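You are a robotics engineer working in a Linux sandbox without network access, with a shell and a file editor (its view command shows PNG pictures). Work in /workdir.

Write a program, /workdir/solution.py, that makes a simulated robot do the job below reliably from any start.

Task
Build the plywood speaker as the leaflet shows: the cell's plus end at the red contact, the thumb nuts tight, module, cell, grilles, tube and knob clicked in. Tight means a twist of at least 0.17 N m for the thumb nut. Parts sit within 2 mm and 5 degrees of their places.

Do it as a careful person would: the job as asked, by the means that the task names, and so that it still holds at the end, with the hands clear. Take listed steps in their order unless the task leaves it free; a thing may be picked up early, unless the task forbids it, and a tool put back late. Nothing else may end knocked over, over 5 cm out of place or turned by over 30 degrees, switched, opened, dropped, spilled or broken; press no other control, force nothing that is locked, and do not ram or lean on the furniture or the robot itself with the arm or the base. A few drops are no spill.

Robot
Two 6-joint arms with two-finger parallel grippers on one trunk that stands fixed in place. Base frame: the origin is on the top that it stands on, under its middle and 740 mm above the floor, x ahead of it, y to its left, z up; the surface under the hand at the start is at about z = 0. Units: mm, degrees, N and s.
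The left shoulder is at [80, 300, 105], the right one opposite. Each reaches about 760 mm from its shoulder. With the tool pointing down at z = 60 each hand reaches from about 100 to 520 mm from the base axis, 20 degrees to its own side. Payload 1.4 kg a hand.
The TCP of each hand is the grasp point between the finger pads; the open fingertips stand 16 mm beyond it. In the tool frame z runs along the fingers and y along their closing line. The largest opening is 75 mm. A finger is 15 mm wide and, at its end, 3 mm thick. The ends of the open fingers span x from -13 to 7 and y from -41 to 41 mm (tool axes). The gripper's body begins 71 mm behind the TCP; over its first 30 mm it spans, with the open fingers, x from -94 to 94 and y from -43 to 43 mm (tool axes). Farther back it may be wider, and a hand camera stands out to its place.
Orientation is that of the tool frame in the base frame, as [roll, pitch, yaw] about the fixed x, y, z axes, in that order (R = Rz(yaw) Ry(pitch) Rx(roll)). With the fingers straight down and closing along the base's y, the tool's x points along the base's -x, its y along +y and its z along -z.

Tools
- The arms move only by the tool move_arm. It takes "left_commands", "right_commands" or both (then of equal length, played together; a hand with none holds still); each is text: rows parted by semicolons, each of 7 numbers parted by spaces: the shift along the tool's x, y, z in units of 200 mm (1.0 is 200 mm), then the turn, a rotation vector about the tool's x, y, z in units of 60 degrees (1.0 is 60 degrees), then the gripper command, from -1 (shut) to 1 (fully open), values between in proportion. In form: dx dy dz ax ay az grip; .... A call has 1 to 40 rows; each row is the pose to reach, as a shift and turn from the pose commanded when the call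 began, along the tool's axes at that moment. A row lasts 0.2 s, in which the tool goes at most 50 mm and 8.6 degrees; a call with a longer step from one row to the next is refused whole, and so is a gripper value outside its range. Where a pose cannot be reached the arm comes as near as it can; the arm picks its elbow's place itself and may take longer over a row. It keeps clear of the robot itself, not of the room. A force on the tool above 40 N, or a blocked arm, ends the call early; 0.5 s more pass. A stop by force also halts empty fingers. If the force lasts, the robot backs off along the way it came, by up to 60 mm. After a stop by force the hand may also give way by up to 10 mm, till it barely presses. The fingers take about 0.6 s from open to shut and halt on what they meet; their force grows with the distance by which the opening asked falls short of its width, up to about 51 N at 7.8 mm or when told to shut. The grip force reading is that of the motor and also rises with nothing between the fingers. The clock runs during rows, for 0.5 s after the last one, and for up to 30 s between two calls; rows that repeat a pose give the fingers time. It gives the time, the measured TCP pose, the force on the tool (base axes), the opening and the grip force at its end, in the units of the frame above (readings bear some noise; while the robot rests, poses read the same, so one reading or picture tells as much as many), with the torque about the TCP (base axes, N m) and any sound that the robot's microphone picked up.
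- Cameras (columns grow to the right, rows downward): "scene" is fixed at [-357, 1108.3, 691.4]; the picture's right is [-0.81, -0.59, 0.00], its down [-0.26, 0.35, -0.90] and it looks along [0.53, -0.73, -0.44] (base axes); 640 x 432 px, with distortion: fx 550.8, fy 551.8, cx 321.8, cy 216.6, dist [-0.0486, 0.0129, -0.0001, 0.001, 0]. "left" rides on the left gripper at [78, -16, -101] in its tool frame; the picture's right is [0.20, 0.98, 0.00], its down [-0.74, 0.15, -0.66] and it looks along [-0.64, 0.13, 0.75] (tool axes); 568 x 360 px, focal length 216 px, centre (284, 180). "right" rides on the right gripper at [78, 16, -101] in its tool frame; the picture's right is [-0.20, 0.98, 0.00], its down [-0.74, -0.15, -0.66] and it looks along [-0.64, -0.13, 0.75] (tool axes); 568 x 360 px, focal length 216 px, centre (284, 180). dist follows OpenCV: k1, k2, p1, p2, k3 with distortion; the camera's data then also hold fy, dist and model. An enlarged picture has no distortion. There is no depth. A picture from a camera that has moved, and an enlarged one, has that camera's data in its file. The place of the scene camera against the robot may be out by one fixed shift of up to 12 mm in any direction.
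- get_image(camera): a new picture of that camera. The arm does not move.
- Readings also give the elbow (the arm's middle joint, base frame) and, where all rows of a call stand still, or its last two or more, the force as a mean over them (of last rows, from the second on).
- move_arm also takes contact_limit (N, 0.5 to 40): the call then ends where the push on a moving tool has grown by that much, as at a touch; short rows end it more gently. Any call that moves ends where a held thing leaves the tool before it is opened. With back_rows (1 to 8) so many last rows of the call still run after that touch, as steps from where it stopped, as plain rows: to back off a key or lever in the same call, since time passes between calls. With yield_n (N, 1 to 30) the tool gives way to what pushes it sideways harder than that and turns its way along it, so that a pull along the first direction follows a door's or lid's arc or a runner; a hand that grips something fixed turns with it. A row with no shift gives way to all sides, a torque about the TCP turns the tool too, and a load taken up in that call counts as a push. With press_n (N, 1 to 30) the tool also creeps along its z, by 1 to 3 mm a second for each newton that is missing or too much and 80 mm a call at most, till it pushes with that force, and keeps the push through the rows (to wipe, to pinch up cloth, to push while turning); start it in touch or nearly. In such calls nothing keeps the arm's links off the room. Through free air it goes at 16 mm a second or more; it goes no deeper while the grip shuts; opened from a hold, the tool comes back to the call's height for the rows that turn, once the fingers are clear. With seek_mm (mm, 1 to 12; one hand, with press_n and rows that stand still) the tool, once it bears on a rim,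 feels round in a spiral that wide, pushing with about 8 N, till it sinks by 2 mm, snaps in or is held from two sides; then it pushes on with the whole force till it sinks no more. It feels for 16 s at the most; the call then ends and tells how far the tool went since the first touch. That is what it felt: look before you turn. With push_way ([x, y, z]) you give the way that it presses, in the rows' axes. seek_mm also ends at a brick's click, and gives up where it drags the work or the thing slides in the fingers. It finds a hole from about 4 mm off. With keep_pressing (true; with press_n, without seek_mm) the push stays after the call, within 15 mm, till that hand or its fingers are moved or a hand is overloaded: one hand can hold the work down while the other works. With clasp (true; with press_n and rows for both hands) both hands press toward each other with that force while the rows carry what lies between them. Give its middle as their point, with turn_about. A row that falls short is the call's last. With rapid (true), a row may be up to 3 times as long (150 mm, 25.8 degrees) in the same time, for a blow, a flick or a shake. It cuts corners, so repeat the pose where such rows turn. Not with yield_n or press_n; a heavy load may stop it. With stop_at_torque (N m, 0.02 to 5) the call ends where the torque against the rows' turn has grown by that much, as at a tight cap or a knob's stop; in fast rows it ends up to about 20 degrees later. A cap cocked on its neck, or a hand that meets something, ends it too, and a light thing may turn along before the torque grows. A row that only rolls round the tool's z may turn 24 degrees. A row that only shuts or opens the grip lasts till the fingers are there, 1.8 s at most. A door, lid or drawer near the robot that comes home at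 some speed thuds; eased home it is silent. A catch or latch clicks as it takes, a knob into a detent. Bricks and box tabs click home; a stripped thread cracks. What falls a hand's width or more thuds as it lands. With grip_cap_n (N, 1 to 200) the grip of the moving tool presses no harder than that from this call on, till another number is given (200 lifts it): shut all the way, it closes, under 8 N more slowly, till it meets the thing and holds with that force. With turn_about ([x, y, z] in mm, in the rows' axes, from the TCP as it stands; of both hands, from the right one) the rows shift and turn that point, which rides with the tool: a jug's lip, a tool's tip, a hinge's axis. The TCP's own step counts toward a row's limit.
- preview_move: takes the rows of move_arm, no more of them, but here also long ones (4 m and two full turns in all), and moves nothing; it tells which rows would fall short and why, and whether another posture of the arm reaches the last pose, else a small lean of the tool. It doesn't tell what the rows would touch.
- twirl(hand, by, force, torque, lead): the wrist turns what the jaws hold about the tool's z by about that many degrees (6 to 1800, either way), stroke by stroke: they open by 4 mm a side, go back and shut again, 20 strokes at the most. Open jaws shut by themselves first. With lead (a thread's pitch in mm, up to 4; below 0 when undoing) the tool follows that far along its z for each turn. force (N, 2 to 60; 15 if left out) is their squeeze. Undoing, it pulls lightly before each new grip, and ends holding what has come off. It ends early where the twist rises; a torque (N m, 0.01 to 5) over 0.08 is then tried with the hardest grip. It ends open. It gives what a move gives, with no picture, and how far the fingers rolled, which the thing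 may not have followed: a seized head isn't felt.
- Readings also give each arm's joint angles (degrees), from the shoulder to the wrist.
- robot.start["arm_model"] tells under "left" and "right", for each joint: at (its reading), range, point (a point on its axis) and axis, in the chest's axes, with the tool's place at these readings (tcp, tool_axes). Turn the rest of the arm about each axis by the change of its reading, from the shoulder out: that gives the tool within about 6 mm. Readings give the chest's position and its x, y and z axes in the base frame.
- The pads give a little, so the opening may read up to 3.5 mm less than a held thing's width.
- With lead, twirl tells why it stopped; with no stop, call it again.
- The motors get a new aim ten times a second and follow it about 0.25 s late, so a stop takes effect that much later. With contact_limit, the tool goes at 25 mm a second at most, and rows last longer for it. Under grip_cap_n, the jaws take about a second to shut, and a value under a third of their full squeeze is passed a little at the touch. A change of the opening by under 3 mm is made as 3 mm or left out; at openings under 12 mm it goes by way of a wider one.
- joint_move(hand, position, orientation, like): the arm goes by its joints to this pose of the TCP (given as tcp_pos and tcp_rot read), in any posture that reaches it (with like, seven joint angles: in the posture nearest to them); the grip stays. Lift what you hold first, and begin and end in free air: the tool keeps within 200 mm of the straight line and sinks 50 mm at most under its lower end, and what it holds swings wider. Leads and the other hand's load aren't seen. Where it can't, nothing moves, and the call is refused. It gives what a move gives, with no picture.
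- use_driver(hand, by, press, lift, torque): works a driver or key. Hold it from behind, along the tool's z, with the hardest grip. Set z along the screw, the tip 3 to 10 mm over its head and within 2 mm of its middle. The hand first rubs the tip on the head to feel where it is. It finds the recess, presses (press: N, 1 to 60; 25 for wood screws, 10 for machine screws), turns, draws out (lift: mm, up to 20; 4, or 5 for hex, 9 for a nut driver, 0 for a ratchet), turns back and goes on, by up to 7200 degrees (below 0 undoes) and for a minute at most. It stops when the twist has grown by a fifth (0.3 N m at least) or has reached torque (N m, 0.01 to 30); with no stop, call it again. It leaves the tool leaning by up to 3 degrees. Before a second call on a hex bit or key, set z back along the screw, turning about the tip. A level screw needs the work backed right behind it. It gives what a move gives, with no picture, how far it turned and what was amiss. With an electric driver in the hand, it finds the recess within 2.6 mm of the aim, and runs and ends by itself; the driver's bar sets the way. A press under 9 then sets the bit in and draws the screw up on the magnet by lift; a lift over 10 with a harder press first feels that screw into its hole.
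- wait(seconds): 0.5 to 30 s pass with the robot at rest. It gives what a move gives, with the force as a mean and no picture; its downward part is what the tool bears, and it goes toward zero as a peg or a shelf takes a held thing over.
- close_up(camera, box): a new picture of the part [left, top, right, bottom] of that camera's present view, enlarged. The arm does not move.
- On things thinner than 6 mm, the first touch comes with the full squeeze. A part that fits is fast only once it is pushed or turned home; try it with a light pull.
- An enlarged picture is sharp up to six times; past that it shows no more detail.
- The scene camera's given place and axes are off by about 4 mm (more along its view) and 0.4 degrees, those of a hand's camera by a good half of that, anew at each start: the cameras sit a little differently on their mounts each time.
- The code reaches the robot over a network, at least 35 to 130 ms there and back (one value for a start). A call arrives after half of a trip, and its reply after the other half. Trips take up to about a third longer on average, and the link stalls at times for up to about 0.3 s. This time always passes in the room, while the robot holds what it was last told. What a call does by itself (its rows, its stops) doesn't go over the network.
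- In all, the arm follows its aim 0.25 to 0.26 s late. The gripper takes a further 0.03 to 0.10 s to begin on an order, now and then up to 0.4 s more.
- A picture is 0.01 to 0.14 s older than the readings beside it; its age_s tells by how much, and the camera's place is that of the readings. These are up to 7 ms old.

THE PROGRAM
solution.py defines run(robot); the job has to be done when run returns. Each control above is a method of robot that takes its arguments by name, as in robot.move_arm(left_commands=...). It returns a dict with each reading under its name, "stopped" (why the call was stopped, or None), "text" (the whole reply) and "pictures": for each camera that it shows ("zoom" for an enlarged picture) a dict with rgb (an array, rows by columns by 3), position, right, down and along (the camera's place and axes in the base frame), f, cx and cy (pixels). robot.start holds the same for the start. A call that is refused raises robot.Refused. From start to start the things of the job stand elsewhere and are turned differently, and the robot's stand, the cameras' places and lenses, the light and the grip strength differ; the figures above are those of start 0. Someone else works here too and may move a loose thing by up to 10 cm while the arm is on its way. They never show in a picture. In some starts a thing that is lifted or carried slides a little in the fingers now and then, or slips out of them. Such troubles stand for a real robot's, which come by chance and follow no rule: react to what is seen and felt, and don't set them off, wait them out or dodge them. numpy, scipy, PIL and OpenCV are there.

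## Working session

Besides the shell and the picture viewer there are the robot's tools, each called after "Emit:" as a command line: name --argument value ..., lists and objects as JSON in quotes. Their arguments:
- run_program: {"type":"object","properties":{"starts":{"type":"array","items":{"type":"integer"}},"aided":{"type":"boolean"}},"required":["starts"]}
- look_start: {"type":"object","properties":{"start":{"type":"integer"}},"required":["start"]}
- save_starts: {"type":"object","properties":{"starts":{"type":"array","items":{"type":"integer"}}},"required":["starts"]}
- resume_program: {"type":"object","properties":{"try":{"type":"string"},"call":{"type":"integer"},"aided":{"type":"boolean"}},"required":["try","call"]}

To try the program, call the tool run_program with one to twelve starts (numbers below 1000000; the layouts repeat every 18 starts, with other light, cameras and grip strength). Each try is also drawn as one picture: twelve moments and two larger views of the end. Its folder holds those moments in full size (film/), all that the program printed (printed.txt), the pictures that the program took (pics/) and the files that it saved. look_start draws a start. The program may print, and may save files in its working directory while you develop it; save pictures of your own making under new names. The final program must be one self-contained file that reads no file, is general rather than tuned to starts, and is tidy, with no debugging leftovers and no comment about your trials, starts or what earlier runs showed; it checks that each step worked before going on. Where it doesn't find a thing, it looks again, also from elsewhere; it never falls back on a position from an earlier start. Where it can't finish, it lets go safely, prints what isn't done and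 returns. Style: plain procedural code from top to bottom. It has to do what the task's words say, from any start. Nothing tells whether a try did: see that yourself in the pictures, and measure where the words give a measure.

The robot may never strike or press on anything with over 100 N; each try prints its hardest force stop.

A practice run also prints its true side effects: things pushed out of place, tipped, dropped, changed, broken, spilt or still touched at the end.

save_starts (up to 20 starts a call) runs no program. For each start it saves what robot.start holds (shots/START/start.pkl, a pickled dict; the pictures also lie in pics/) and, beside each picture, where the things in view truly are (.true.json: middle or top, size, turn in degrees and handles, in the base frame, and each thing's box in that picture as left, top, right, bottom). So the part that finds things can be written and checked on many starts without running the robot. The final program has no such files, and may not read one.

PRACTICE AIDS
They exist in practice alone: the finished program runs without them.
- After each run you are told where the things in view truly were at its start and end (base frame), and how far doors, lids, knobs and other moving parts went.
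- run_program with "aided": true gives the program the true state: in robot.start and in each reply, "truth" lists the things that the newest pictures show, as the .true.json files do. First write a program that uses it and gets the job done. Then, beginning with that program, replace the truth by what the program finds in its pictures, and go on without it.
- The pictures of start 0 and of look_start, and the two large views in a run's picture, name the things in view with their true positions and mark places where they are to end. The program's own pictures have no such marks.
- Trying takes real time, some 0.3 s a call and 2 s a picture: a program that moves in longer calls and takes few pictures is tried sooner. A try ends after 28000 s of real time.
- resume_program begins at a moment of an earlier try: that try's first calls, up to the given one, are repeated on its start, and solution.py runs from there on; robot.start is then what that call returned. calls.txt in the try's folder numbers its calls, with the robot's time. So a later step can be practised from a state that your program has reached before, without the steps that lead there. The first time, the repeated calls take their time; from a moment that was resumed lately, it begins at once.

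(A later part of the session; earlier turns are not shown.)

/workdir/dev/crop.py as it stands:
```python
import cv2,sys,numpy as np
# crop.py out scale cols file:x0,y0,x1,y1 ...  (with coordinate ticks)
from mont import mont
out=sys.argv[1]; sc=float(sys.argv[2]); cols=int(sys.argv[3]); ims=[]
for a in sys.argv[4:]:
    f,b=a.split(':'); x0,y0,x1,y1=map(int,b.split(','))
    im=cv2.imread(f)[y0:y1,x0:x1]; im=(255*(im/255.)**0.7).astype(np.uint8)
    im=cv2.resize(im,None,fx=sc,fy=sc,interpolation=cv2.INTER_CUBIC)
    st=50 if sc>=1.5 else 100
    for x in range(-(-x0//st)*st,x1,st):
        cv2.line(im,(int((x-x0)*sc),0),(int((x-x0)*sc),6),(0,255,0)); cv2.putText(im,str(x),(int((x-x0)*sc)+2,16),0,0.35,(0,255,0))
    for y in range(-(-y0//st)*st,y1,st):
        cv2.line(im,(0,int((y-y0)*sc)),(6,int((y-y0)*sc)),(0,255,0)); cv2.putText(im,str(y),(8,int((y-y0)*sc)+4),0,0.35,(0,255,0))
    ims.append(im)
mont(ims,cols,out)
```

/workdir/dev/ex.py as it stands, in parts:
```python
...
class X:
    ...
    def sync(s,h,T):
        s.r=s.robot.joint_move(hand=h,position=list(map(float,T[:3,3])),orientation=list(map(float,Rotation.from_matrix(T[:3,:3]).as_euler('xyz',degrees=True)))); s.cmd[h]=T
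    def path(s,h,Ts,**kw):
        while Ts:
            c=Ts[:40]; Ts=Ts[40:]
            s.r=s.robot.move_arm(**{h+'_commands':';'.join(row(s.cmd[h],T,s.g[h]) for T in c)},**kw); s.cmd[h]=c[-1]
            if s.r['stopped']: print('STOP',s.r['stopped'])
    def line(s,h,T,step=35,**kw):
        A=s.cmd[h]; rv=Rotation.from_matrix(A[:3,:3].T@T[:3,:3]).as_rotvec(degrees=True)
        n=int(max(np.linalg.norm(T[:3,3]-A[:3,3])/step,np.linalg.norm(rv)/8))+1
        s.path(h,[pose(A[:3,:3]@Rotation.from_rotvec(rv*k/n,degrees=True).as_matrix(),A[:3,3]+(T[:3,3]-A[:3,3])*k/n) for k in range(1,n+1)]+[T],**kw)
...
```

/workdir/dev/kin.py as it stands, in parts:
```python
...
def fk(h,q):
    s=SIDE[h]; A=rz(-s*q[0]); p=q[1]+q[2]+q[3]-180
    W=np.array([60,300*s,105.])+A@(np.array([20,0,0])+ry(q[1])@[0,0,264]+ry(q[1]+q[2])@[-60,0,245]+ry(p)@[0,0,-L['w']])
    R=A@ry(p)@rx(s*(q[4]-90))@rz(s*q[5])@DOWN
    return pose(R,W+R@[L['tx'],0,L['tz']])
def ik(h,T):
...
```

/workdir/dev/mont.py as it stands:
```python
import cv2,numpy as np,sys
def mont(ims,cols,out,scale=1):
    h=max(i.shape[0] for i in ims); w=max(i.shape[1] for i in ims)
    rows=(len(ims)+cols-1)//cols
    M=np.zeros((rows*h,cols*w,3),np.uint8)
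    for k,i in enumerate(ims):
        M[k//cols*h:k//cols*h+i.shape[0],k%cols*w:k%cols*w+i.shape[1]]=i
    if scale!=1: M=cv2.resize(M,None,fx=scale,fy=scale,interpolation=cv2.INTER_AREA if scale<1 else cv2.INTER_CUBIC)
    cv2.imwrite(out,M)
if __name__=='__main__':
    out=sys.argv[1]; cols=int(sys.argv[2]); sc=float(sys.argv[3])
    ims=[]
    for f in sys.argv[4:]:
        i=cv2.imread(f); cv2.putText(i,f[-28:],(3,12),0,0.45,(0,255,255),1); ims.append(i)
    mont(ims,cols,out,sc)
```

```bash
cd /workdir; cat > src/s10_geom.py <<'E'
# ---------------------------------------------------------------- geometry

inv = np.linalg.inv
norm = np.linalg.norm
DOWN = np.diag([-1.0, 1.0, -1.0])


def rx(deg):
    c, s = math.cos(math.radians(deg)), math.sin(math.radians(deg))
    return np.array([[1, 0, 0], [0, c, -s], [0, s, c]])


def ry(deg):
    c, s = math.cos(math.radians(deg)), math.sin(math.radians(deg))
    return np.array([[c, 0, s], [0, 1, 0], [-s, 0, c]])


def rz(deg):
    c, s = math.cos(math.radians(deg)), math.sin(math.radians(deg))
    return np.array([[c, -s, 0], [s, c, 0], [0, 0, 1]])


def pose(R=None, p=(0, 0, 0)):
    T = np.eye(4)
    if R is not None:
        T[:3, :3] = R
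    T[:3, 3] = p
    return T


def shift(x=0.0, y=0.0, z=0.0):
    return pose(None, (x, y, z))


def apply(T, points):
    return np.asarray(points, float) @ T[:3, :3].T + T[:3, 3]


def from_vector(v):
    """Pose from a shift (mm) and a rotation vector (degrees)."""
    return pose(cv2.Rodrigues(np.radians(np.asarray(v[3:], float)))[0], v[:3])


def to_vector(T):
    return np.r_[T[:3, 3], Rotation.from_matrix(T[:3, :3]).as_rotvec(degrees=True)]


def wrap(deg, period=360.0):
    return (deg + period / 2) % period - period / 2


def heading(v):
    return math.degrees(math.atan2(v[1], v[0]))


def angle_between(a, b):
    return math.degrees(math.atan2(norm(np.cross(a, b)), np.dot(a, b)))


def turn_onto(a, b):
    """The smallest rotation that takes direction a to direction b."""
    axis = np.cross(a, b)
    if norm(axis) < 1e-9:
        return np.eye(3)
    return from_vector(np.r_[0, 0, 0, axis / norm(axis) * angle_between(a, b)])[:3, :3]


def tool(p, yaw=0.0, tilt=0.0, roll=0.0):
    """Tool pose: fingers down, camera facing along yaw, fingertips swung forward by tilt."""
    return pose(rz(yaw) @ ry(-tilt) @ rx(roll) @ DOWN, p)
E
cat > src/s30_fit.py <<'E'
# ---------------------------------------------------------------- shapes and their fit to pictures

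def new_shape():
    """A shape is a set of edge samples, of round bodies and of convex solids that hide things."""
    return {"points": np.zeros((0, 3)), "tangents": np.zeros((0, 3)), "rounds": [], "solids": []}


def add_samples(shape, points, tangents):
    shape["points"] = np.vstack([shape["points"], points])
    shape["tangents"] = np.vstack([shape["tangents"], tangents])


def add_line(shape, a, b, step=3.0):
    a, b = np.array(a, float), np.array(b, float)
    n = max(1, int(norm(b - a) / step))
    add_samples(shape, a + np.outer((np.arange(n) + 0.5) / n, b - a), np.tile((b - a) / norm(b - a), (n, 1)))


def add_rectangle(shape, x0, x1, y0, y1, z, step=3.0):
    corners = [(x0, y0, z), (x1, y0, z), (x1, y1, z), (x0, y1, z)]
    for k in range(4):
        add_line(shape, corners[k - 1], corners[k], step)


def add_circle(shape, x, y, z, radius, step=2.0):
    a = np.linspace(0, 2 * np.pi, max(8, int(2 * np.pi * radius / step)), endpoint=False)
    add_samples(shape, np.c_[x + radius * np.cos(a), y + radius * np.sin(a), z + 0 * a],
                np.c_[-np.sin(a), np.cos(a), 0 * a])


def add_solid(shape, corners):
    planes = np.unique(np.round(ConvexHull(corners).equations, 5), axis=0)
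    shape["solids"].append(planes)


def add_box(shape, xs, ys, zs, edges=True, step=3.0):
    add_solid(shape, [(x, y, z) for x in xs for y in ys for z in zs])
    if edges:
        for z in zs:
            add_rectangle(shape, *xs, *ys, z, step)
        for x in xs:
            for y in ys:
                add_line(shape, (x, y, zs[0]), (x, y, zs[1]), step)


def add_round(shape, z0, r0, z1, r1, x=0.0, y=0.0, step=2.0, outline=True):
    """A cylinder or cone about a vertical axis, seen by its outline."""
    a = np.linspace(0, 2 * np.pi, 20, endpoint=False)
    add_solid(shape, np.vstack([np.c_[x + r * np.cos(a), y + r * np.sin(a), z + 0 * a]
                                for z, r in ((z0, r0), (z1, r1))]))
    if outline:
        shape["rounds"].append((x, y, z0, r0, z1, r1, step))


def hidden(solids, eye, points, margin):
    """Which points lie behind or inside one of the solids, each grown by margin."""
    if not solids:
        return np.zeros(len(points), bool)
    planes = np.vstack(solids)
    starts = np.cumsum([0] + [len(s) for s in solids[:-1]])
    at_eye = planes[:, :3] @ eye + planes[:, 3] - margin
    slope = (points - eye) @ planes[:, :3].T
    slope[np.abs(slope) < 1e-9] = 1e-9
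    t = -at_eye / slope
    enter = np.maximum.reduceat(np.where(slope < 0, t, 0), starts, axis=1)
    leave = np.minimum.reduceat(np.where(slope > 0, t, 1), starts, axis=1)
    return (np.maximum(enter, 0) < np.minimum(leave, 1)).any(axis=1)


def project(pic, points):
    """Array coordinates of points given in the camera's frame."""
    depth = np.maximum(points[..., 2:], 1.0)
    return points[..., :2] / depth * pic["f"] + [pic["cx"] - 0.5, pic["cy"] - 0.5]


def visible_edges(pic, shape, T, blockers=(), border=4):
    """Edge samples of the shape at pose T (camera frame) that the picture should show."""
    eye = inv(T)[:3, 3]
    points, tangents = [shape["points"]], [shape["tangents"]]
    for x, y, z0, r0, z1, r1, step in shape["rounds"]:
        reach = (r0 + (r1 - r0) / (z1 - z0) * (eye[2] - z0)) / max(math.hypot(eye[0] - x, eye[1] - y), 1e-6)
        for side in (-1, 1) if abs(reach) < 1 else ():
            a = math.atan2(eye[1] - y, eye[0] - x) + side * math.acos(reach)
            ends = np.array([[x + r * math.cos(a), y + r * math.sin(a), z] for z, r in ((z0, r0), (z1, r1))])
            n = max(1, int(abs(z1 - z0) / step))
            points.append(ends[0] + np.outer((np.arange(n) + 0.5) / n, ends[1] - ends[0]))
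            tangents.append(np.tile((ends[1] - ends[0]) / norm(ends[1] - ends[0]), (n, 1)))
    points, tangents = np.vstack(points), np.vstack(tangents)
    seen = apply(T, points)
    uv = project(pic, seen)
    height, width = pic["rgb"].shape[:2]
    keep = (seen[:, 2] > 20) & (uv > border).all(1) & (uv < [width - 1 - border, height - 1 - border]).all(1)
    keep[keep] = ~hidden(shape["solids"], eye, points[keep], -0.12)
    for other, U, margin in blockers:
        keep[keep] = ~hidden(other["solids"], inv(U)[:3, 3], apply(inv(U), seen[keep]), margin)
    return points[keep], tangents[keep]


def linearise(pic, T, points, tangents):
    """Picture places, picture normals and the places' derivatives by a small motion of the shape."""
    R, seen = T[:3, :3], apply(T, points)
    uv = project(pic, seen)
    along = project(pic, seen + 0.05 * tangents @ R.T) - uv
    normals = along[:, ::-1] * [-1, 1] / np.maximum(norm(along, axis=1, keepdims=True), 1e-9)
    lens = np.zeros((len(points), 2, 3))
    lens[:, 0, 0] = lens[:, 1, 1] = 1
    lens[:, :, 2] = -seen[:, :2] / seen[:, 2:]
    by_shift = (lens * (pic["f"] / seen[:, 2, None, None])) @ R
    by_turn = np.cross(points[:, None, :], by_shift) * (np.pi / 180)
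    return uv, normals, np.concatenate([by_shift, by_turn], axis=2)


def tones(pic):
    """Brightness and two colour channels in which an edge's step hardly depends on the light."""
    if "tones" not in pic:
        rgb = cv2.GaussianBlur(pic["rgb"].astype(np.float32), (0, 0), 0.8)
        mix = np.array([[0.3, 0.5, 0.2], [0.9, -0.9, 0], [0.35, 0.35, -0.7]], np.float32)
        pic["tones"] = (np.sqrt(rgb + 6) / 5) @ mix.T
    return pic["tones"]


def edge_distances(pic):
    """For eight directions, each pixel's distance from the nearest edge that faces that way."""
    if "distances" not in pic:
        smooth = cv2.GaussianBlur(tones(pic), (0, 0), 0.7)
        gx, gy = cv2.Sobel(smooth, cv2.CV_32F, 1, 0) / 8, cv2.Sobel(smooth, cv2.CV_32F, 0, 1) / 8
        xx, yy, xy = (gx * gx).sum(2), (gy * gy).sum(2), (gx * gy).sum(2)
        angle, size = 0.5 * np.arctan2(2 * xy, xx - yy), np.sqrt(xx + yy)
        level = max(0.016, 3.0 * float(np.median(size))) * 2000
        edges = cv2.Canny((2000 * size * np.cos(angle)).astype(np.int16), (2000 * size * np.sin(angle)).astype(np.int16),
                          level, 1.6 * level, L2gradient=True) > 0
        way = angle[edges] * 8 / np.pi
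        maps = []
        for k in range(8):
            free = np.ones(edges.shape, np.uint8)
            free[edges] = np.abs(wrap(way - k, 8)) > 0.95
            maps.append(np.minimum(cv2.distanceTransform(free, cv2.DIST_L2, 3), 99))
        pic["distances"] = np.array(maps)
    return pic["distances"]


def edge_offsets(pic, uv, normals, reach):
    """Along each normal, the offsets and weights of the edges within reach."""
    steps = np.arange(-reach - 2, reach + 3, dtype=np.float32)
    grid = uv[:, None] + steps[None, :, None] * normals[:, None]
    profile = 0
    for side in (-2.4, -1.2, 0, 1.2, 2.4):
        at = (grid + side * (normals[:, ::-1] * [-1, 1])[:, None]).astype(np.float32)
        profile = profile + cv2.remap(tones(pic), at, None, cv2.INTER_LINEAR, borderMode=cv2.BORDER_REPLICATE) / 5
    size = norm(profile[:, 2:] - profile[:, :-2], axis=2) / 2
    left, mid, right = size[:, :-2], size[:, 1:-1], size[:, 2:]
    peak = (mid > left) & (mid >= right)
    offsets = steps[2:-2] + np.where(peak, 0.5 * (right - left) / np.maximum(2 * mid - left - right, 1e-9), 0)
    return offsets, peak * mid ** 3 / (mid ** 3 + 0.022 ** 3)


def refine(pic, shape, T, guess, weight, blockers, widths=(2.5, 1.5, 1.0, 0.8)):
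    """Pull pose T onto the picture's edges, held to the guess by the given information matrix."""
    result = {"T": T, "share": 0.0, "count": 0.0, "info": np.zeros((6, 6))}
    for n, width in enumerate(widths):
        if n % 2 == 0:
            points, tangents = visible_edges(pic, shape, T, blockers)
            if len(points) < 6:
                return result
        uv, normals, motion = linearise(pic, T, points, tangents)
        rows = np.einsum("ni,nij->nj", normals, motion)
        offsets, strength = edge_offsets(pic, uv, normals, int(3 * width + 2))
        off, step = to_vector(inv(guess) @ T), np.zeros(6)
        for _ in range(4):
            match = strength * np.exp(-0.5 * ((offsets - (rows @ step)[:, None]) / width) ** 2)
            match /= match.sum(1, keepdims=True) + 0.15
            info = (rows.T * match.sum(1)) @ rows / width ** 2
            step = np.linalg.solve(info + weight, rows.T @ (match * offsets).sum(1) / width ** 2 - weight @ off)
        T = T @ from_vector(step)
    found = (strength * np.exp(-0.5 * ((offsets - (rows @ step)[:, None]) / 1.0) ** 2)).max(1)
    return {"T": T, "share": float(found.mean()), "count": float(found.sum()), "info": info}


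def search(pic, shape, guess, spread, blockers, keep=4):
    """The most promising poses among random ones around the guess (covariance spread)."""
    points, tangents = visible_edges(pic, shape, guess, blockers)
    if len(points) < 6:
        return []
    random = np.random.default_rng(1)
    chosen = random.permutation(len(points))[:160]
    points, tangents = points[chosen], tangents[chosen]
    uv, normals, motion = linearise(pic, guess, points, tangents)
    maps = edge_distances(pic)
    way = np.round(np.arctan2(normals[:, 1], normals[:, 0]) * 8 / np.pi).astype(int) % 8
    root = np.linalg.cholesky(spread)
    flat = motion.reshape(-1, 6) @ root
    gains, axes = np.linalg.eigh(flat.T @ flat / len(points))
    gains = np.sqrt(np.maximum(gains, 1e-9))
    if gains.max() < 1.5:
        return []

    def scores(trials, width):
        moves = trials @ (root @ axes).T
        turns = Rotation.from_rotvec(moves[:, 3:], degrees=True).as_matrix()
        turns = (guess[:3, :3] @ turns).transpose(0, 2, 1).astype(np.float32)
        at = project(pic, points.astype(np.float32) @ turns + apply(guess, moves[:, :3])[:, None].astype(np.float32))
        u = np.clip(at[..., 0] + 0.5, 0, maps.shape[2] - 1).astype(int)
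        v = np.clip(at[..., 1] + 0.5, 0, maps.shape[1] - 1).astype(int)
        return (1 / (1 + (maps[way, v, u] / width) ** 2)).mean(1) - 0.002 * (trials ** 2).sum(1)

    width = max(gains.max() / 4, 1.5)
    trials = random.normal(size=(3000, 6)) * 1.15
    while True:
        ranked = trials[np.argsort(-scores(trials, width))]
        best = []
        for trial in ranked[:400]:
            if sum(norm((trial - b) * gains) < 2.5 * width for b in best) < 2 and len(best) < 30:
                best.append(trial)
        best = np.array(best)
        if width <= 1.2:
            break
        jitter = random.normal(size=(30, len(best), 6)) * np.minimum(0.5, 0.6 * width / gains)
        trials = np.vstack([best, (best + jitter).reshape(-1, 6)])
        width = max(width * 0.75, 1.2)
    distinct = []
    for trial in best:
        if all(norm((trial - d) * gains) > 3 for d in distinct):
            distinct.append(trial)
    return [guess @ from_vector(root @ axes @ trial) for trial in distinct[:keep]]


def fit(pic, shape, guess, spread, blockers=()):
    """Find the shape near the guess (camera frame); spread holds sigmas or a covariance in its own frame."""
    spread = np.diag(np.square(spread)).astype(float) if np.ndim(spread) == 1 else spread
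    weight = inv(spread)
    results = [refine(pic, shape, T, guess, weight, blockers)
               for T in [guess] + search(pic, shape, guess, spread, blockers)]

    def merit(result):
        off = to_vector(inv(guess) @ result["T"])
        return result["share"] * result["count"] ** 0.3 * (1 - 0.004 * off @ weight @ off)

    return max(results, key=merit)
E
cat > src/s00_head.py <<'E'
"""Builds the plywood speaker, part by part, guided by the hand cameras."""
import math
from types import SimpleNamespace

import cv2
import numpy as np
from scipy.spatial import ConvexHull
from scipy.spatial.transform import Rotation
E
cat > dev/lib.py <<'E'
# loads all src/s*.py into this namespace + dev helpers
import glob,pickle,json,time
for _f in sorted(glob.glob('/workdir/src/s*.py')): exec(compile(open(_f).read(),_f,'exec'))
np.set_printoptions(precision=2,suppress=True,linewidth=170)
cv2.setNumThreads(1)
def camT(p): return pose(Rotation.from_matrix(np.array([p['right'],p['down'],p['along']]).T).as_matrix(),p['position'])
def draw(pic,items,sc=1,box=None,gamma=0.7):
    im=(255*(pic['rgb'][...,::-1]/255.)**gamma).astype(np.uint8); x0=y0=0
    if box: x0,y0,x1,y1=box; im=im[y0:y1,x0:x1]
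    im=cv2.resize(im,None,fx=sc,fy=sc,interpolation=cv2.INTER_CUBIC if sc>=1 else cv2.INTER_AREA)
    for k,it in enumerate(items):
        pts,_=visible_edges(pic,it[0],it[1],it[2] if len(it)>2 else ())
        for u,v in (project(pic,apply(it[1],pts))-[x0,y0]+0.5)*sc-0.5:
            cv2.circle(im,(int(round(u*16)),int(round(v*16))),14,[(0,255,0),(255,0,255),(0,255,255),(0,0,255)][k%4],-1,cv2.LINE_AA,4)
    return im
def small(p,n=3):
    q={k:v for k,v in p.items() if k not in('tones','distances')}
    q.update(rgb=cv2.resize(p['rgb'],None,fx=1/n,fy=1/n,interpolation=cv2.INTER_AREA),f=p['f']/n,cx=p['cx']/n,cy=p['cy']/n); return q
from mont import mont
E
cat > dev/cabfit.py <<'E'
from lib import *
P=dict(H=61,F=15.5,B=8,sx=123,sy=40,st=75,sr=2.5,hx=12.8,hy0=-15.5,hy1=-10.1,hz=38.7,px=19,py=-33.7,pz=39.2,pr=3,pt=43.7,pp=1.2,cx0=33.8,cx1=35.9,cy0=11.7,cy1=31.9,cz=35.5,r0=37.8,r1=40,r2=48.5,r3=50.5,ry=40.8,rz=60.6,iy=46,ix=129,bx=117,by=34,bz=61,kx0=21,kx1=25,ky0=10.5,ky1=33,kz=27,oy=52)
def cab(p,step=3):
    g=SimpleNamespace(**p); s=new_shape()
    def L(a,b,n):
        a,b=np.array(a,float),np.array(b,float); add_samples(s,a+np.outer((np.arange(n)+.5)/n,b-a),np.tile((b-a)/norm(b-a),(n,1)))
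    def R(x0,x1,y0,y1,z,nx,ny):
        L((x0,y0,z),(x1,y0,z),nx);L((x0,y1,z),(x1,y1,z),nx);L((x0,y0,z),(x0,y1,z),ny);L((x1,y0,z),(x1,y1,z),ny)
    R(-135,135,-g.oy,g.oy,g.H,90,35); R(-135,135,-g.oy,g.oy,g.B,40,15)
    R(-g.hx,g.hx,g.hy0,g.hy1,g.hz,16,4); add_box(s,(-g.hx,g.hx),(g.hy0,g.hy1),(g.F,g.hz),False)
    add_box(s,(-135,135),(-52,52),(g.B,g.F),False)
    for a in(-1,1):
        add_box(s,(-135,135),(a*g.iy,a*g.oy),(g.B,g.H),False); add_box(s,(a*g.ix,a*135),(-52,52),(g.B,g.H),False)
        L((-115,a*g.iy,g.H),(115,a*g.iy,g.H),70); L((a*g.ix,-32,g.H),(a*g.ix,32,g.H),20)
        L((-115,a*g.iy,g.F),(115,a*g.iy,g.F),30); L((a*g.ix,-32,g.F),(a*g.ix,32,g.F),10)
        R(a*g.cx0,a*g.cx1,g.cy0,g.cy1,g.cz,2,12); add_box(s,(a*g.cx0,a*g.cx1),(g.cy0,g.cy1),(g.F,g.cz),False)
        for y in(g.cy0,g.cy1):
            for x in (g.cx0,g.cx1): L((a*x,y,g.F),(a*x,y,g.cz),6)
        R(a*g.kx0,a*g.kx1,g.ky0,g.ky1,g.F,2,10)
        for y in(g.ky0,g.ky1): L((a*g.kx0,y,g.kz),(a*g.kx1,y,g.kz),3)
        t=np.arange(14)/14*2*np.pi
        add_samples(s,np.c_[a*g.px+g.pr*np.cos(t),g.py+g.pr*np.sin(t),g.pz+0*t],np.c_[-np.sin(t),np.cos(t),0*t])
        for b in(-1,1):
            L((a*135,b*g.oy,g.B),(a*135,b*g.oy,g.H),12)
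            L((a*g.bx,b*g.by,g.bz),(a*g.bx,b*g.iy,g.bz),6);L((a*g.bx,b*g.by,g.bz),(a*g.ix,b*g.by,g.bz),6);L((a*g.bx,b*g.by,g.F),(a*g.bx,b*g.by,g.bz),12)
            add_box(s,(a*g.bx,a*g.ix),(b*g.by,b*g.iy),(g.F,g.bz),False)
            s['rounds'].append((a*g.sx,b*g.sy,g.bz,g.sr,g.bz+12.01,g.sr,1.5))
            for x0,x1 in((g.r0,g.r1),(g.r2,g.r3)):
                R(a*x0,a*x1,b*g.ry,b*g.iy,g.rz,2,4)
    return s
if __name__=='__main__':
    C=pose(rz(-90),[210,-27,11]); pics=[];Ts=[]
    for k in(0,1,2,3,4,6,10,11):
        p=pickle.load(open(f'../runs/005_start1/m{k:02d}.pkl','rb')); G=inv(camT(p))@C
        t=time.time(); r=fit(small(p),cab(P),G,[8,8,6,2,2,2]); t=time.time()-t
        r2=refine(p,cab(P),r['T'],G,np.eye(6)*1e-3,(),(4,3,2,1.5,1,1))
        print(k,round(t,2),round(r['share'],2),round(r2['share'],2),to_vector(inv(camT(p))@C@inv(r['T'])),to_vector(inv(r['T'])@r2['T']))
        pics.append(p);Ts.append(r2['T'])
    K=[k for k in P]; x=np.array([P[k] for k in K],float); x0=x.copy(); fs=np.zeros(2)
    for w in(3,3,2.5,2,2,1.5,1.5,1,1,1):
        n=len(K)+6*len(pics)+2; A=np.zeros((n,n)); b=np.zeros(n); S=cab(dict(zip(K,x))); D=[cab(dict(zip(K,x+0.01*np.eye(len(K))[j]))) for j in range(len(K))]
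        for i,(p,T) in enumerate(zip(pics,Ts)):
            hi=int(p['hand']=='right'); p['f']=648*(1+fs[hi]/100)
            def allp(S): return visible_edges(dict(p,cx=1e5,cy=1e5,rgb=np.broadcast_to(0,(200000,200000,3))),dict(S,solids=[]),T)
            pts,tan=allp(S); vis,_=visible_edges(p,S,T); from scipy.spatial import cKDTree
            idx=cKDTree(pts).query(vis)[1]
            uv,nm,mo=linearise(p,T,pts[idx],tan[idx]); rows=np.einsum('ni,nij->nj',nm,mo)
            J=np.zeros((len(idx),n)); J[:,len(K)+6*i:len(K)+6*i+6]=rows; J[:,n-2+hi]=((uv-[852,540])*nm).sum(1)/100
            for j in range(len(K)):
                pj=allp(D[j])[0]
                if len(pj)==len(pts): J[:,j]=((pj[idx]-pts[idx])/0.01*rows[:,:3]).sum(1)
            o,st=edge_offsets(p,uv,nm,int(3*w+2)); m=st*np.exp(-.5*(o/w)**2); m/=m.sum(1,keepdims=True)+.15
            A+=(J.T*m.sum(1))@J; b+=J.T@(m*o).sum(1)
        A+=np.eye(n)*0.05; d=np.linalg.solve(A,b); x+=d[:len(K)]; fs+=d[-2:]
        Ts=[T@from_vector(d[len(K)+6*i:len(K)+6*i+6]) for i,T in enumerate(Ts)]
    print({k:round(float(v),2) for k,v in zip(K,x)},fs)
    S=cab(dict(zip(K,x)))
    mont([draw(pics[1],[(S,Ts[1])],1.3,(520,0,1120,760)),draw(pics[7],[(S,Ts[7])],1.3,(200,0,900,700))],2,'../v/a.png')
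    pickle.dump(Ts,open('cabT.pkl','wb'))
E
cd dev; python3 cabfit.py
```

```text
0 0.31 0.81 0.65 [10.93  1.32  6.18  1.11 -1.39  2.89] [-0.4   0.21 -0.09  0.23 -0.3  -0.19]
1 0.25 0.76 0.63 [13.88 -1.33  4.91  1.33 -2.29  1.21] [ 0.16  0.04  0.01  0.02 -0.07  0.04]
2 0.25 0.67 0.57 [10.73  1.15  5.1   1.33 -2.1   2.03] [ 0.02  0.16  0.12  0.18 -0.02 -0.02]
3 0.25 0.82 0.64 [ 9.11  3.58  2.69  1.41 -2.03  2.23] [-0.3   0.3  -0.54  0.17  0.24  0.02]
4 0.23 0.64 0.49 [10.81 -0.94  2.99  0.78 -2.16  1.31] [ 0.82  0.43  0.09  0.22 -0.32 -0.05]
6 0.25 0.31 0.23 [12.77  0.33  7.19  1.23 -3.25  0.55] [-0.41  0.5   0.26 -0.52  0.02  0.32]
10 0.23 0.76 0.66 [ 5.58 -5.91 -6.42 -0.69 -0.86  1.09] [-0.28  0.29 -0.14  0.33  0.13  0.01]
11 0.25 0.78 0.68 [ 5.32 -4.54 -4.02 -0.51 -0.72  1.47] [ 0.36 -0.05 -0.03 -0.03  0.21  0.02]
{'H': 61.28, 'F': 15.81, 'B': 9.4, 'sx': 122.9, 'sy': 39.93, 'st': 75.0, 'sr': 2.42, 'hx': 12.82, 'hy0': -16.02, 'hy1': -10.0, 'hz': 38.9, 'px': 19.0, 'py': -33.96, 'pz': 39.27, 'pr': 3.57, 'pt': 43.7, 'pp': 1.2, 'cx0': 34.4, 'cx1': 36.48, 'cy0': 11.97, 'cy1': 32.04, 'cz': 35.19, 'r0': 37.46, 'r1': 39.67, 'r2': 48.26, 'r3': 50.49, 'ry': 41.35, 'rz': 60.26, 'iy': 45.84, 'ix': 128.93, 'bx': 116.94, 'by': 34.04, 'bz': 61.08, 'kx0': 21.75, 'kx1': 26.29, 'ky0': 10.21, 'ky1': 32.34, 'kz': 28.98, 'oy': 51.97} [-0.23 -0.3 ]
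```

View /workdir/v/a.png

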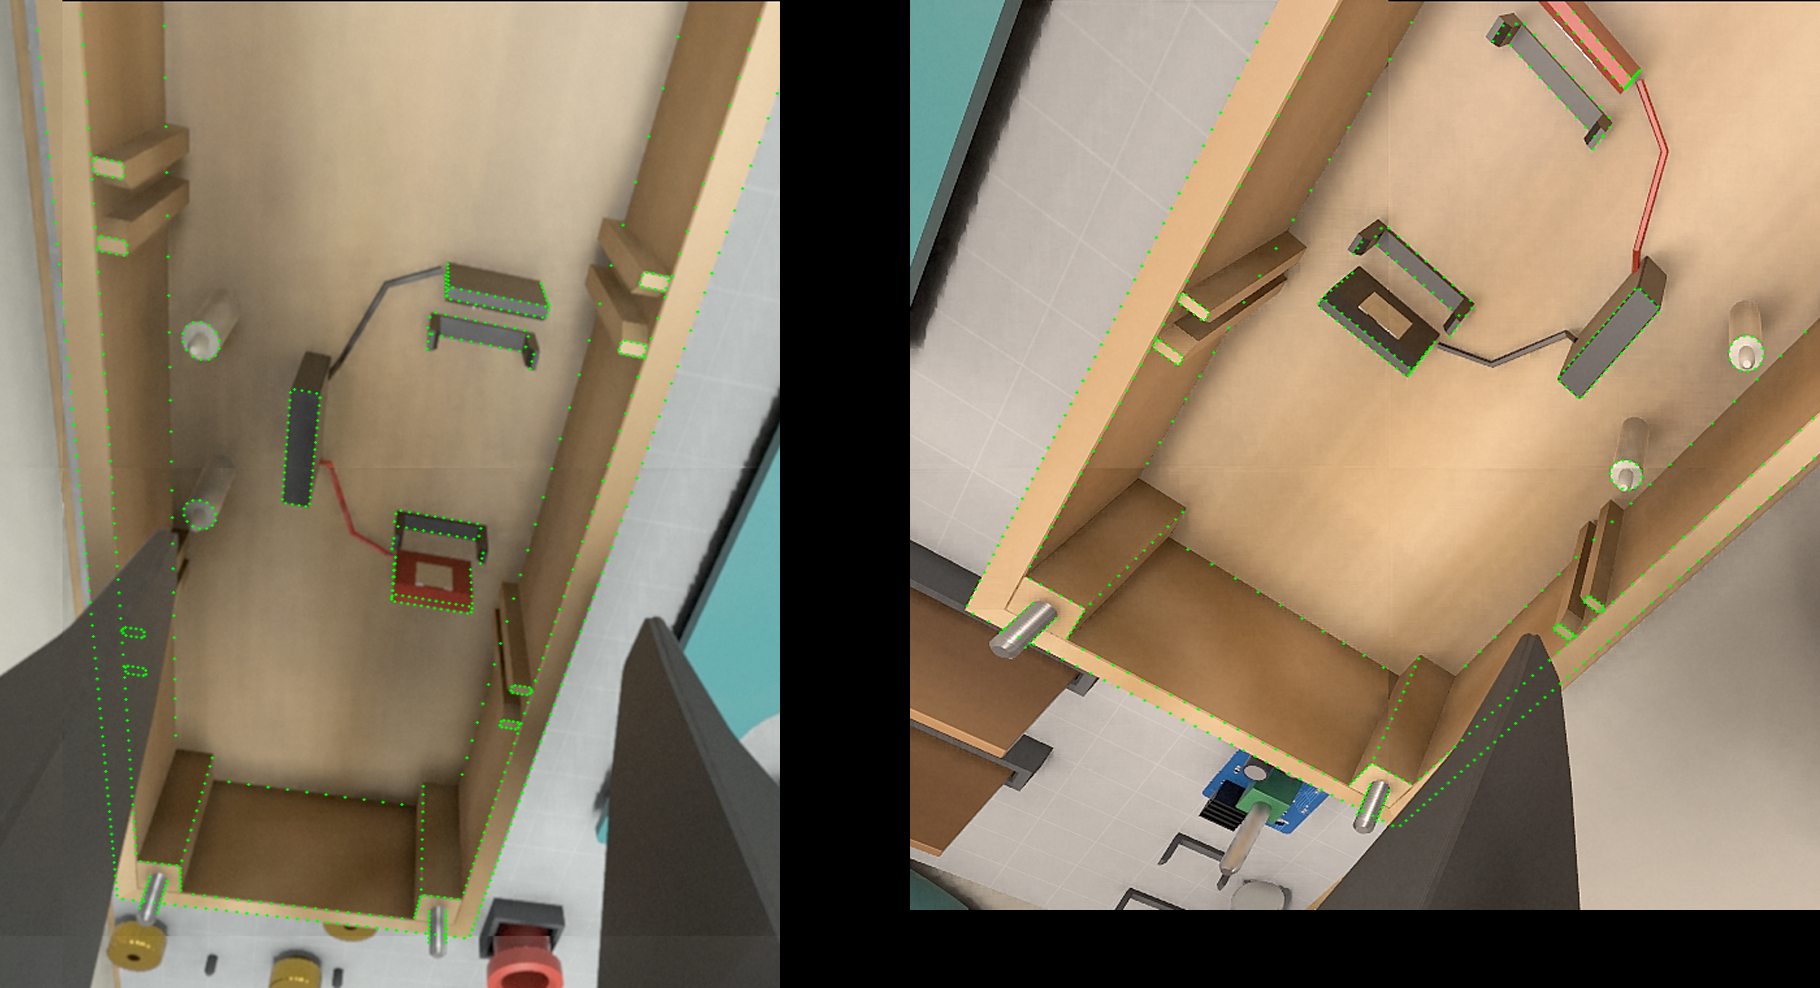

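```bash
cd /workdir
R=runs/005_start1; python3 dev/crop.py v/a.png 1.9 4 $R/m04.png:690,40,930,320 $R/m08.png:380,80,620,360 $R/m08.png:770,20,1090,300 $R/m05.png:735,125,975,405 $R/m04.png:1360,340,1630,620 $R/m13.png:640,100,940,400 $R/m12.png:720,180,960,460 $R/m12.png:480,270,620,400 $R/m14.png:580,210,960,380 2>&1; python3 - <<'E'
import cv2,numpy as np,sys
sys.path.insert(0,'dev')
R='runs/005_start1/'
def c(f,x0,y0,x1,y1,sc):
    im=cv2.imread(R+f+'.png')[y0:y1,x0:x1]; im=(255*(im/255.)**0.6).astype(np.uint8); return cv2.resize(im,None,fx=sc,fy=sc,interpolation=cv2.INTER_CUBIC)
M=np.zeros((1000,1900,3),np.uint8)
def put(im,x,y): M[y:y+im.shape[0],x:x+im.shape[1]]=im
put(c('m04',700,40,910,310,2),0,0); put(c('m08',380,110,620,300,2),420,0); put(c('m08',770,30,1080,200,1.5),900,0); put(c('m05',735,130,985,400,2),1380,0)
put(c('m04',1360,360,1630,590,2),0,540); put(c('m13',640,100,930,400,1.5),540,540); put(c('m12',740,180,910,390,2),980,540); put(c('m12',490,270,620,400,2),900,260); put(c('m14',590,210,950,370,1.5),1330,540);put(c('m12',880,440,1000,620,1),1200,260)
cv2.imwrite('v/a.png',M)
E
```

```text
(no output)
```

View /workdir/v/a.png

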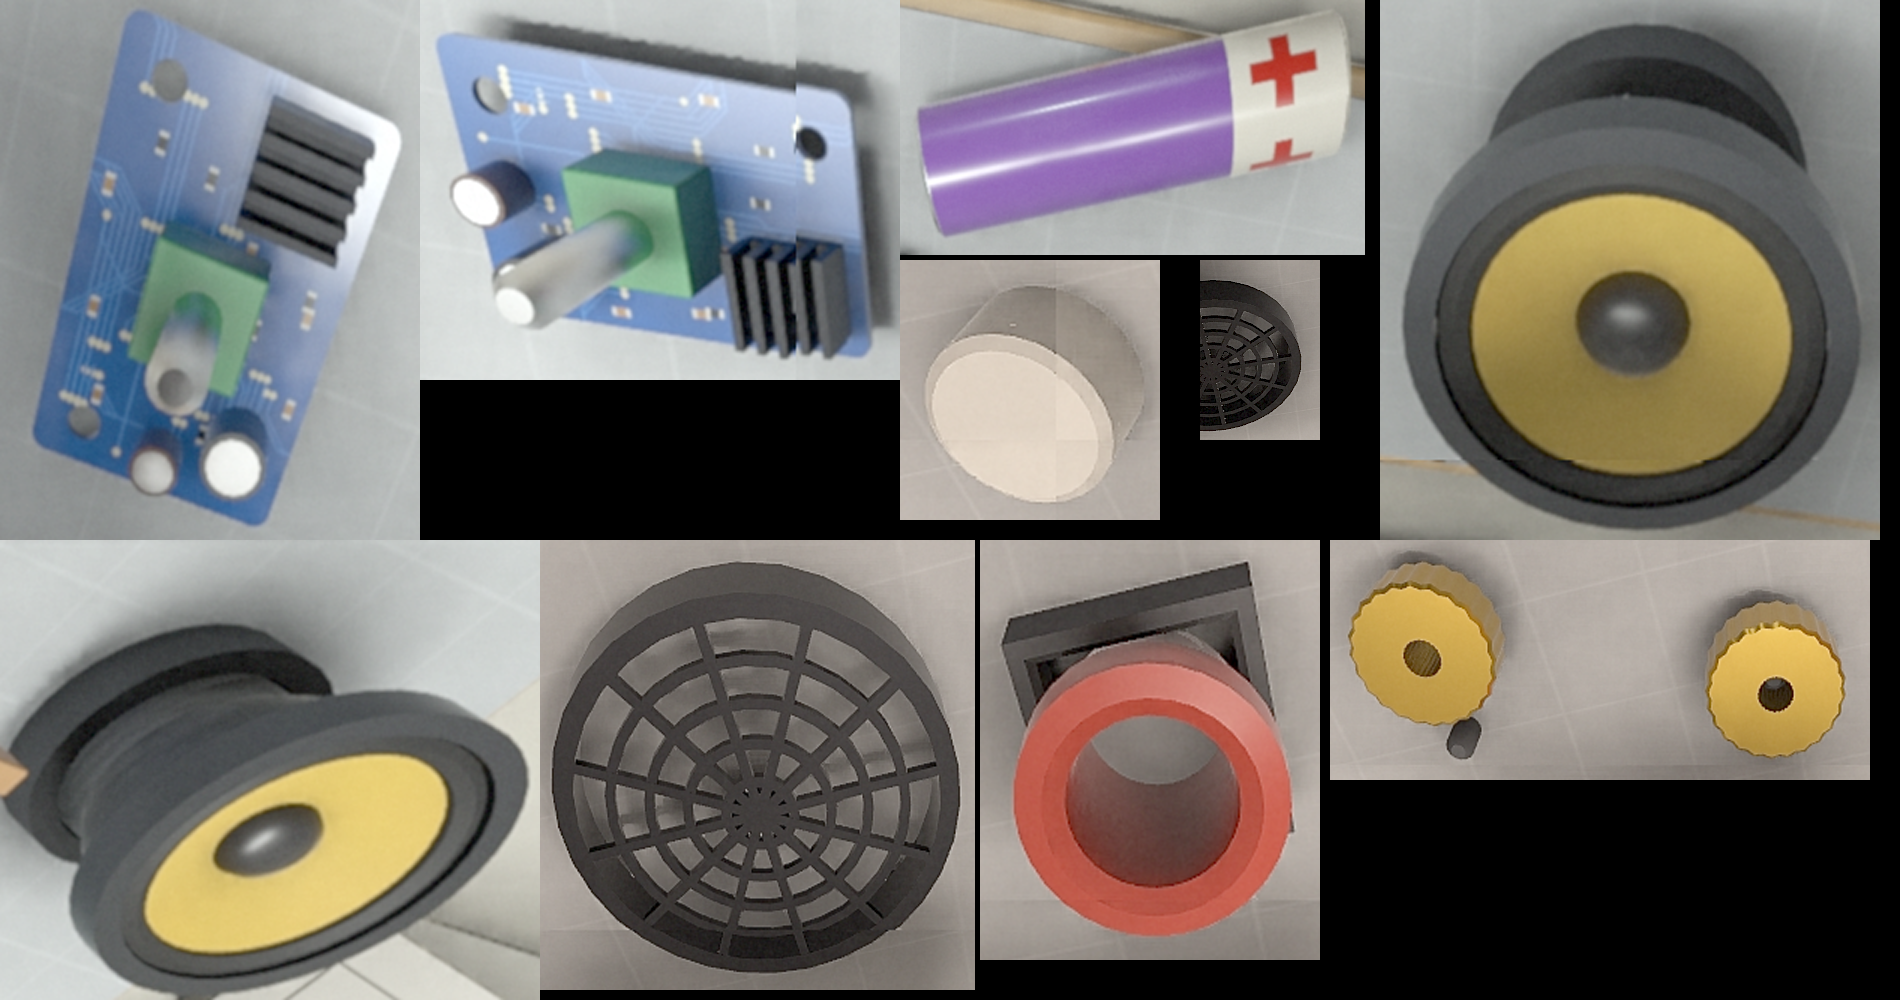

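```bash
cd /workdir; cat > solution.py <<'E'
import sys; sys.path.insert(0,'/workdir/dev')
from ex import *
def run(robot):
    x=X(robot); rng=np.random.default_rng(0); log=[]
    def snap(h,tag):
        p=robot.get_image(camera=h)['pictures'][h]
        log.append(dict(h=h,tag=tag,pic=p,cmd=x.cmd[h],r={k:v for k,v in x.r.items() if k not in('pictures','text')}))
    for h,s in(('left',1),('right',-1)):
        x.sync(h,tool([370,295*s,140]))
        for g in(1,0.3,-0.4,-0.7,-1):
            x.g[h]=g; x.path(h,[x.cmd[h]]*5); snap(h,'grip')
            log[-1]['zoom']=robot.close_up(camera=h,box=[170,100,398,245])['pictures']['zoom']
        x.g[h]=1; x.line(h,tool([260,130*s,140],-40*s))
        n=0
        while n<26:
            p=np.array([rng.uniform(150,380),s*rng.uniform(-60,230),rng.uniform(125,165)])
            az=np.degrees(np.arctan2(-27-p[1],230-p[0])) if np.hypot(p[0]-230,p[1]+27)>90 else -s*rng.uniform(0,150)
            T=tool(p,az+rng.uniform(-25,25),rng.uniform(-10,25),rng.uniform(-10,10)); q=ik(h,T)
            if q is None or q[3]>84 or abs(q[5])>105 or q[2]<50 or abs(q[0])>100: continue
            q0=ik(h,x.cmd[h]); m=int(np.abs(q-q0).max()/4.5)+2
            x.path(h,[fk(h,q0+(q-q0)*k/m) for k in range(1,m+1)]+[T]); snap(h,'rand'); n+=1
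        q=ik(h,tool([250,30*s,130],-60*s)); q0=ik(h,x.cmd[h]); m=int(np.abs(q-q0).max()/4.5)+2
        x.path(h,[fk(h,q0+(q-q0)*k/m) for k in range(1,m+1)])
        for j in range(6):
            for d in(3,1.5,0,-1.5,-3,-1.5,0):
                x.path(h,[fk(h,q+d*np.eye(6)[j])]*2); snap(h,'j%d'%j)
        x.line(h,tool([370,295*s,140]))
    pickle.dump(log,open('log.pkl','wb'))
E
```

```text
(no output)
```

Emit:
run_program --starts '[1,19]'

```text
start 1: the program ran to its end; ended at 318 s after 310 calls; force stops 0; side effects: none; picture: runs/006_start1/film.png
truly, at the start (base frame, mm): speaker cabinet middle [210.0, -27.0, 49.0], turned -90.0 degrees; speaker front panel middle [360.0, -27.0, 24.0], turned -90.0 degrees; partition middle [290.0, 173.0, 34.0], turned -90.0 degrees; loudspeaker driver middle [398.0, 173.0, 28.0], turned -90.0 degrees; partition middle [290.0, 233.0, 34.0], turned -90.0 degrees; loudspeaker driver middle [438.0, 286.0, 28.0], turned -133.0 degrees; amplifier module middle [180.0, 178.0, 39.0], turned -90.0 degrees; rechargeable cell middle [143.0, 279.0, 20.0], turned 110.0 degrees; thumb nut middle [178.0, -190.0, 19.0], turned 67.0 degrees; thumb nut middle [230.0, -227.0, 19.0], turned -90.0 degrees; thumb nut middle [146.0, -265.0, 19.0], turned 126.0 degrees; thumb nut middle [212.0, -279.0, 19.0], turned -180.0 degrees; grille middle [390.0, -232.0, 16.0], turned -90.0 degrees; grille middle [416.0, -345.0, 16.0], turned 65.0 degrees; bass tube middle [300.0, -232.0, 26.0], turned -90.0 degrees; round knob middle [300.0, -302.0, 19.0], turned -90.0 degrees
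truly, at the end (base frame, mm): speaker cabinet middle [210.0, -27.0, 49.0], turned -90.0 degrees; speaker front panel middle [360.0, -27.0, 24.0], turned -90.0 degrees; partition middle [290.0, 173.0, 34.0], turned -90.0 degrees; loudspeaker driver middle [398.0, 173.0, 28.0], turned -90.0 degrees; partition middle [290.0, 233.0, 34.0], turned -90.0 degrees; loudspeaker driver middle [438.0, 286.0, 28.0], turned -133.0 degrees; amplifier module middle [180.0, 178.0, 39.0], turned -90.0 degrees; rechargeable cell middle [143.0, 279.0, 20.0], turned 110.0 degrees; thumb nut middle [178.0, -190.0, 19.0], turned 67.0 degrees; thumb nut middle [230.0, -227.0, 19.0], turned -90.0 degrees; thumb nut middle [146.0, -265.0, 19.0], turned 126.0 degrees; thumb nut middle [212.0, -279.0, 19.0], turned -180.0 degrees; grille middle [390.0, -232.0, 16.0], turned -90.0 degrees; grille middle [416.0, -345.0, 16.0], turned 65.0 degrees; bass tube middle [300.0, -232.0, 26.0], turned -90.0 degrees; round knob middle [300.0, -302.0, 19.0], turned -90.0 degrees

start 19: the program ran to its end; ended at 329 s after 310 calls; force stops 0; side effects: none; picture: runs/006_start19/film.png
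truly, at the start (base frame, mm): speaker cabinet middle [210.0, -27.0, 49.0], turned -90.0 degrees; speaker front panel middle [360.0, -27.0, 24.0], turned -90.0 degrees; partition middle [290.0, 173.0, 34.0], turned -90.0 degrees; loudspeaker driver middle [398.0, 173.0, 28.0], turned -90.0 degrees; partition middle [290.0, 233.0, 34.0], turned -90.0 degrees; loudspeaker driver middle [438.0, 286.0, 28.0], turned -133.0 degrees; amplifier module middle [180.0, 178.0, 39.0], turned -90.0 degrees; rechargeable cell middle [143.0, 279.0, 20.0], turned 110.0 degrees; thumb nut middle [178.0, -190.0, 19.0], turned 67.0 degrees; thumb nut middle [230.0, -227.0, 19.0], turned -90.0 degrees; thumb nut middle [146.0, -265.0, 19.0], turned 126.0 degrees; thumb nut middle [212.0, -279.0, 19.0], turned -180.0 degrees; grille middle [390.0, -232.0, 16.0], turned -90.0 degrees; grille middle [416.0, -345.0, 16.0], turned 65.0 degrees; bass tube middle [300.0, -232.0, 26.0], turned -90.0 degrees; round knob middle [300.0, -302.0, 19.0], turned -90.0 degrees
truly, at the end (base frame, mm): speaker cabinet middle [210.0, -27.0, 49.0], turned -90.0 degrees; speaker front panel middle [360.0, -27.0, 24.0], turned -90.0 degrees; partition middle [290.0, 173.0, 34.0], turned -90.0 degrees; loudspeaker driver middle [398.0, 173.0, 28.0], turned -90.0 degrees; partition middle [290.0, 233.0, 34.0], turned -90.0 degrees; amplifier module middle [180.0, 178.0, 39.0], turned -90.0 degrees; rechargeable cell middle [143.0, 279.0, 20.0], turned 110.0 degrees; thumb nut middle [178.0, -190.0, 19.0], turned 67.0 degrees; thumb nut middle [230.0, -227.0, 19.0], turned -90.0 degrees; thumb nut middle [146.0, -265.0, 19.0], turned 126.0 degrees; thumb nut middle [212.0, -279.0, 19.0], turned -180.0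 degrees; grille middle [390.0, -232.0, 16.0], turned -90.0 degrees; grille middle [416.0, -345.0, 16.0], turned 65.0 degrees; bass tube middle [300.0, -232.0, 26.0], turned -90.0 degrees; round knob middle [300.0, -302.0, 19.0], turned -90.0 degrees; teal t-shirt middle [244.0, 487.0, 36.0], its own corners (two of the hem, then the upper outer ends) [[189.0, 442.0, 1.0], [226.0, 558.0, 1.0], [167.0, 487.0, 4.0], [268.0, 407.0, 1.0]], the middle of its top edge [203.0, 407.0, 22.0], 14% lying open
```

```bash
cd /workdir; ls runs; cat runs/00[67]*/printed.txt; df -h . | tail -1
```

```text
002_start1
003_start10
004_start10
005_start1
006_start1
006_start19
/dev/vda        252G  1.9G   80G   3% /
```

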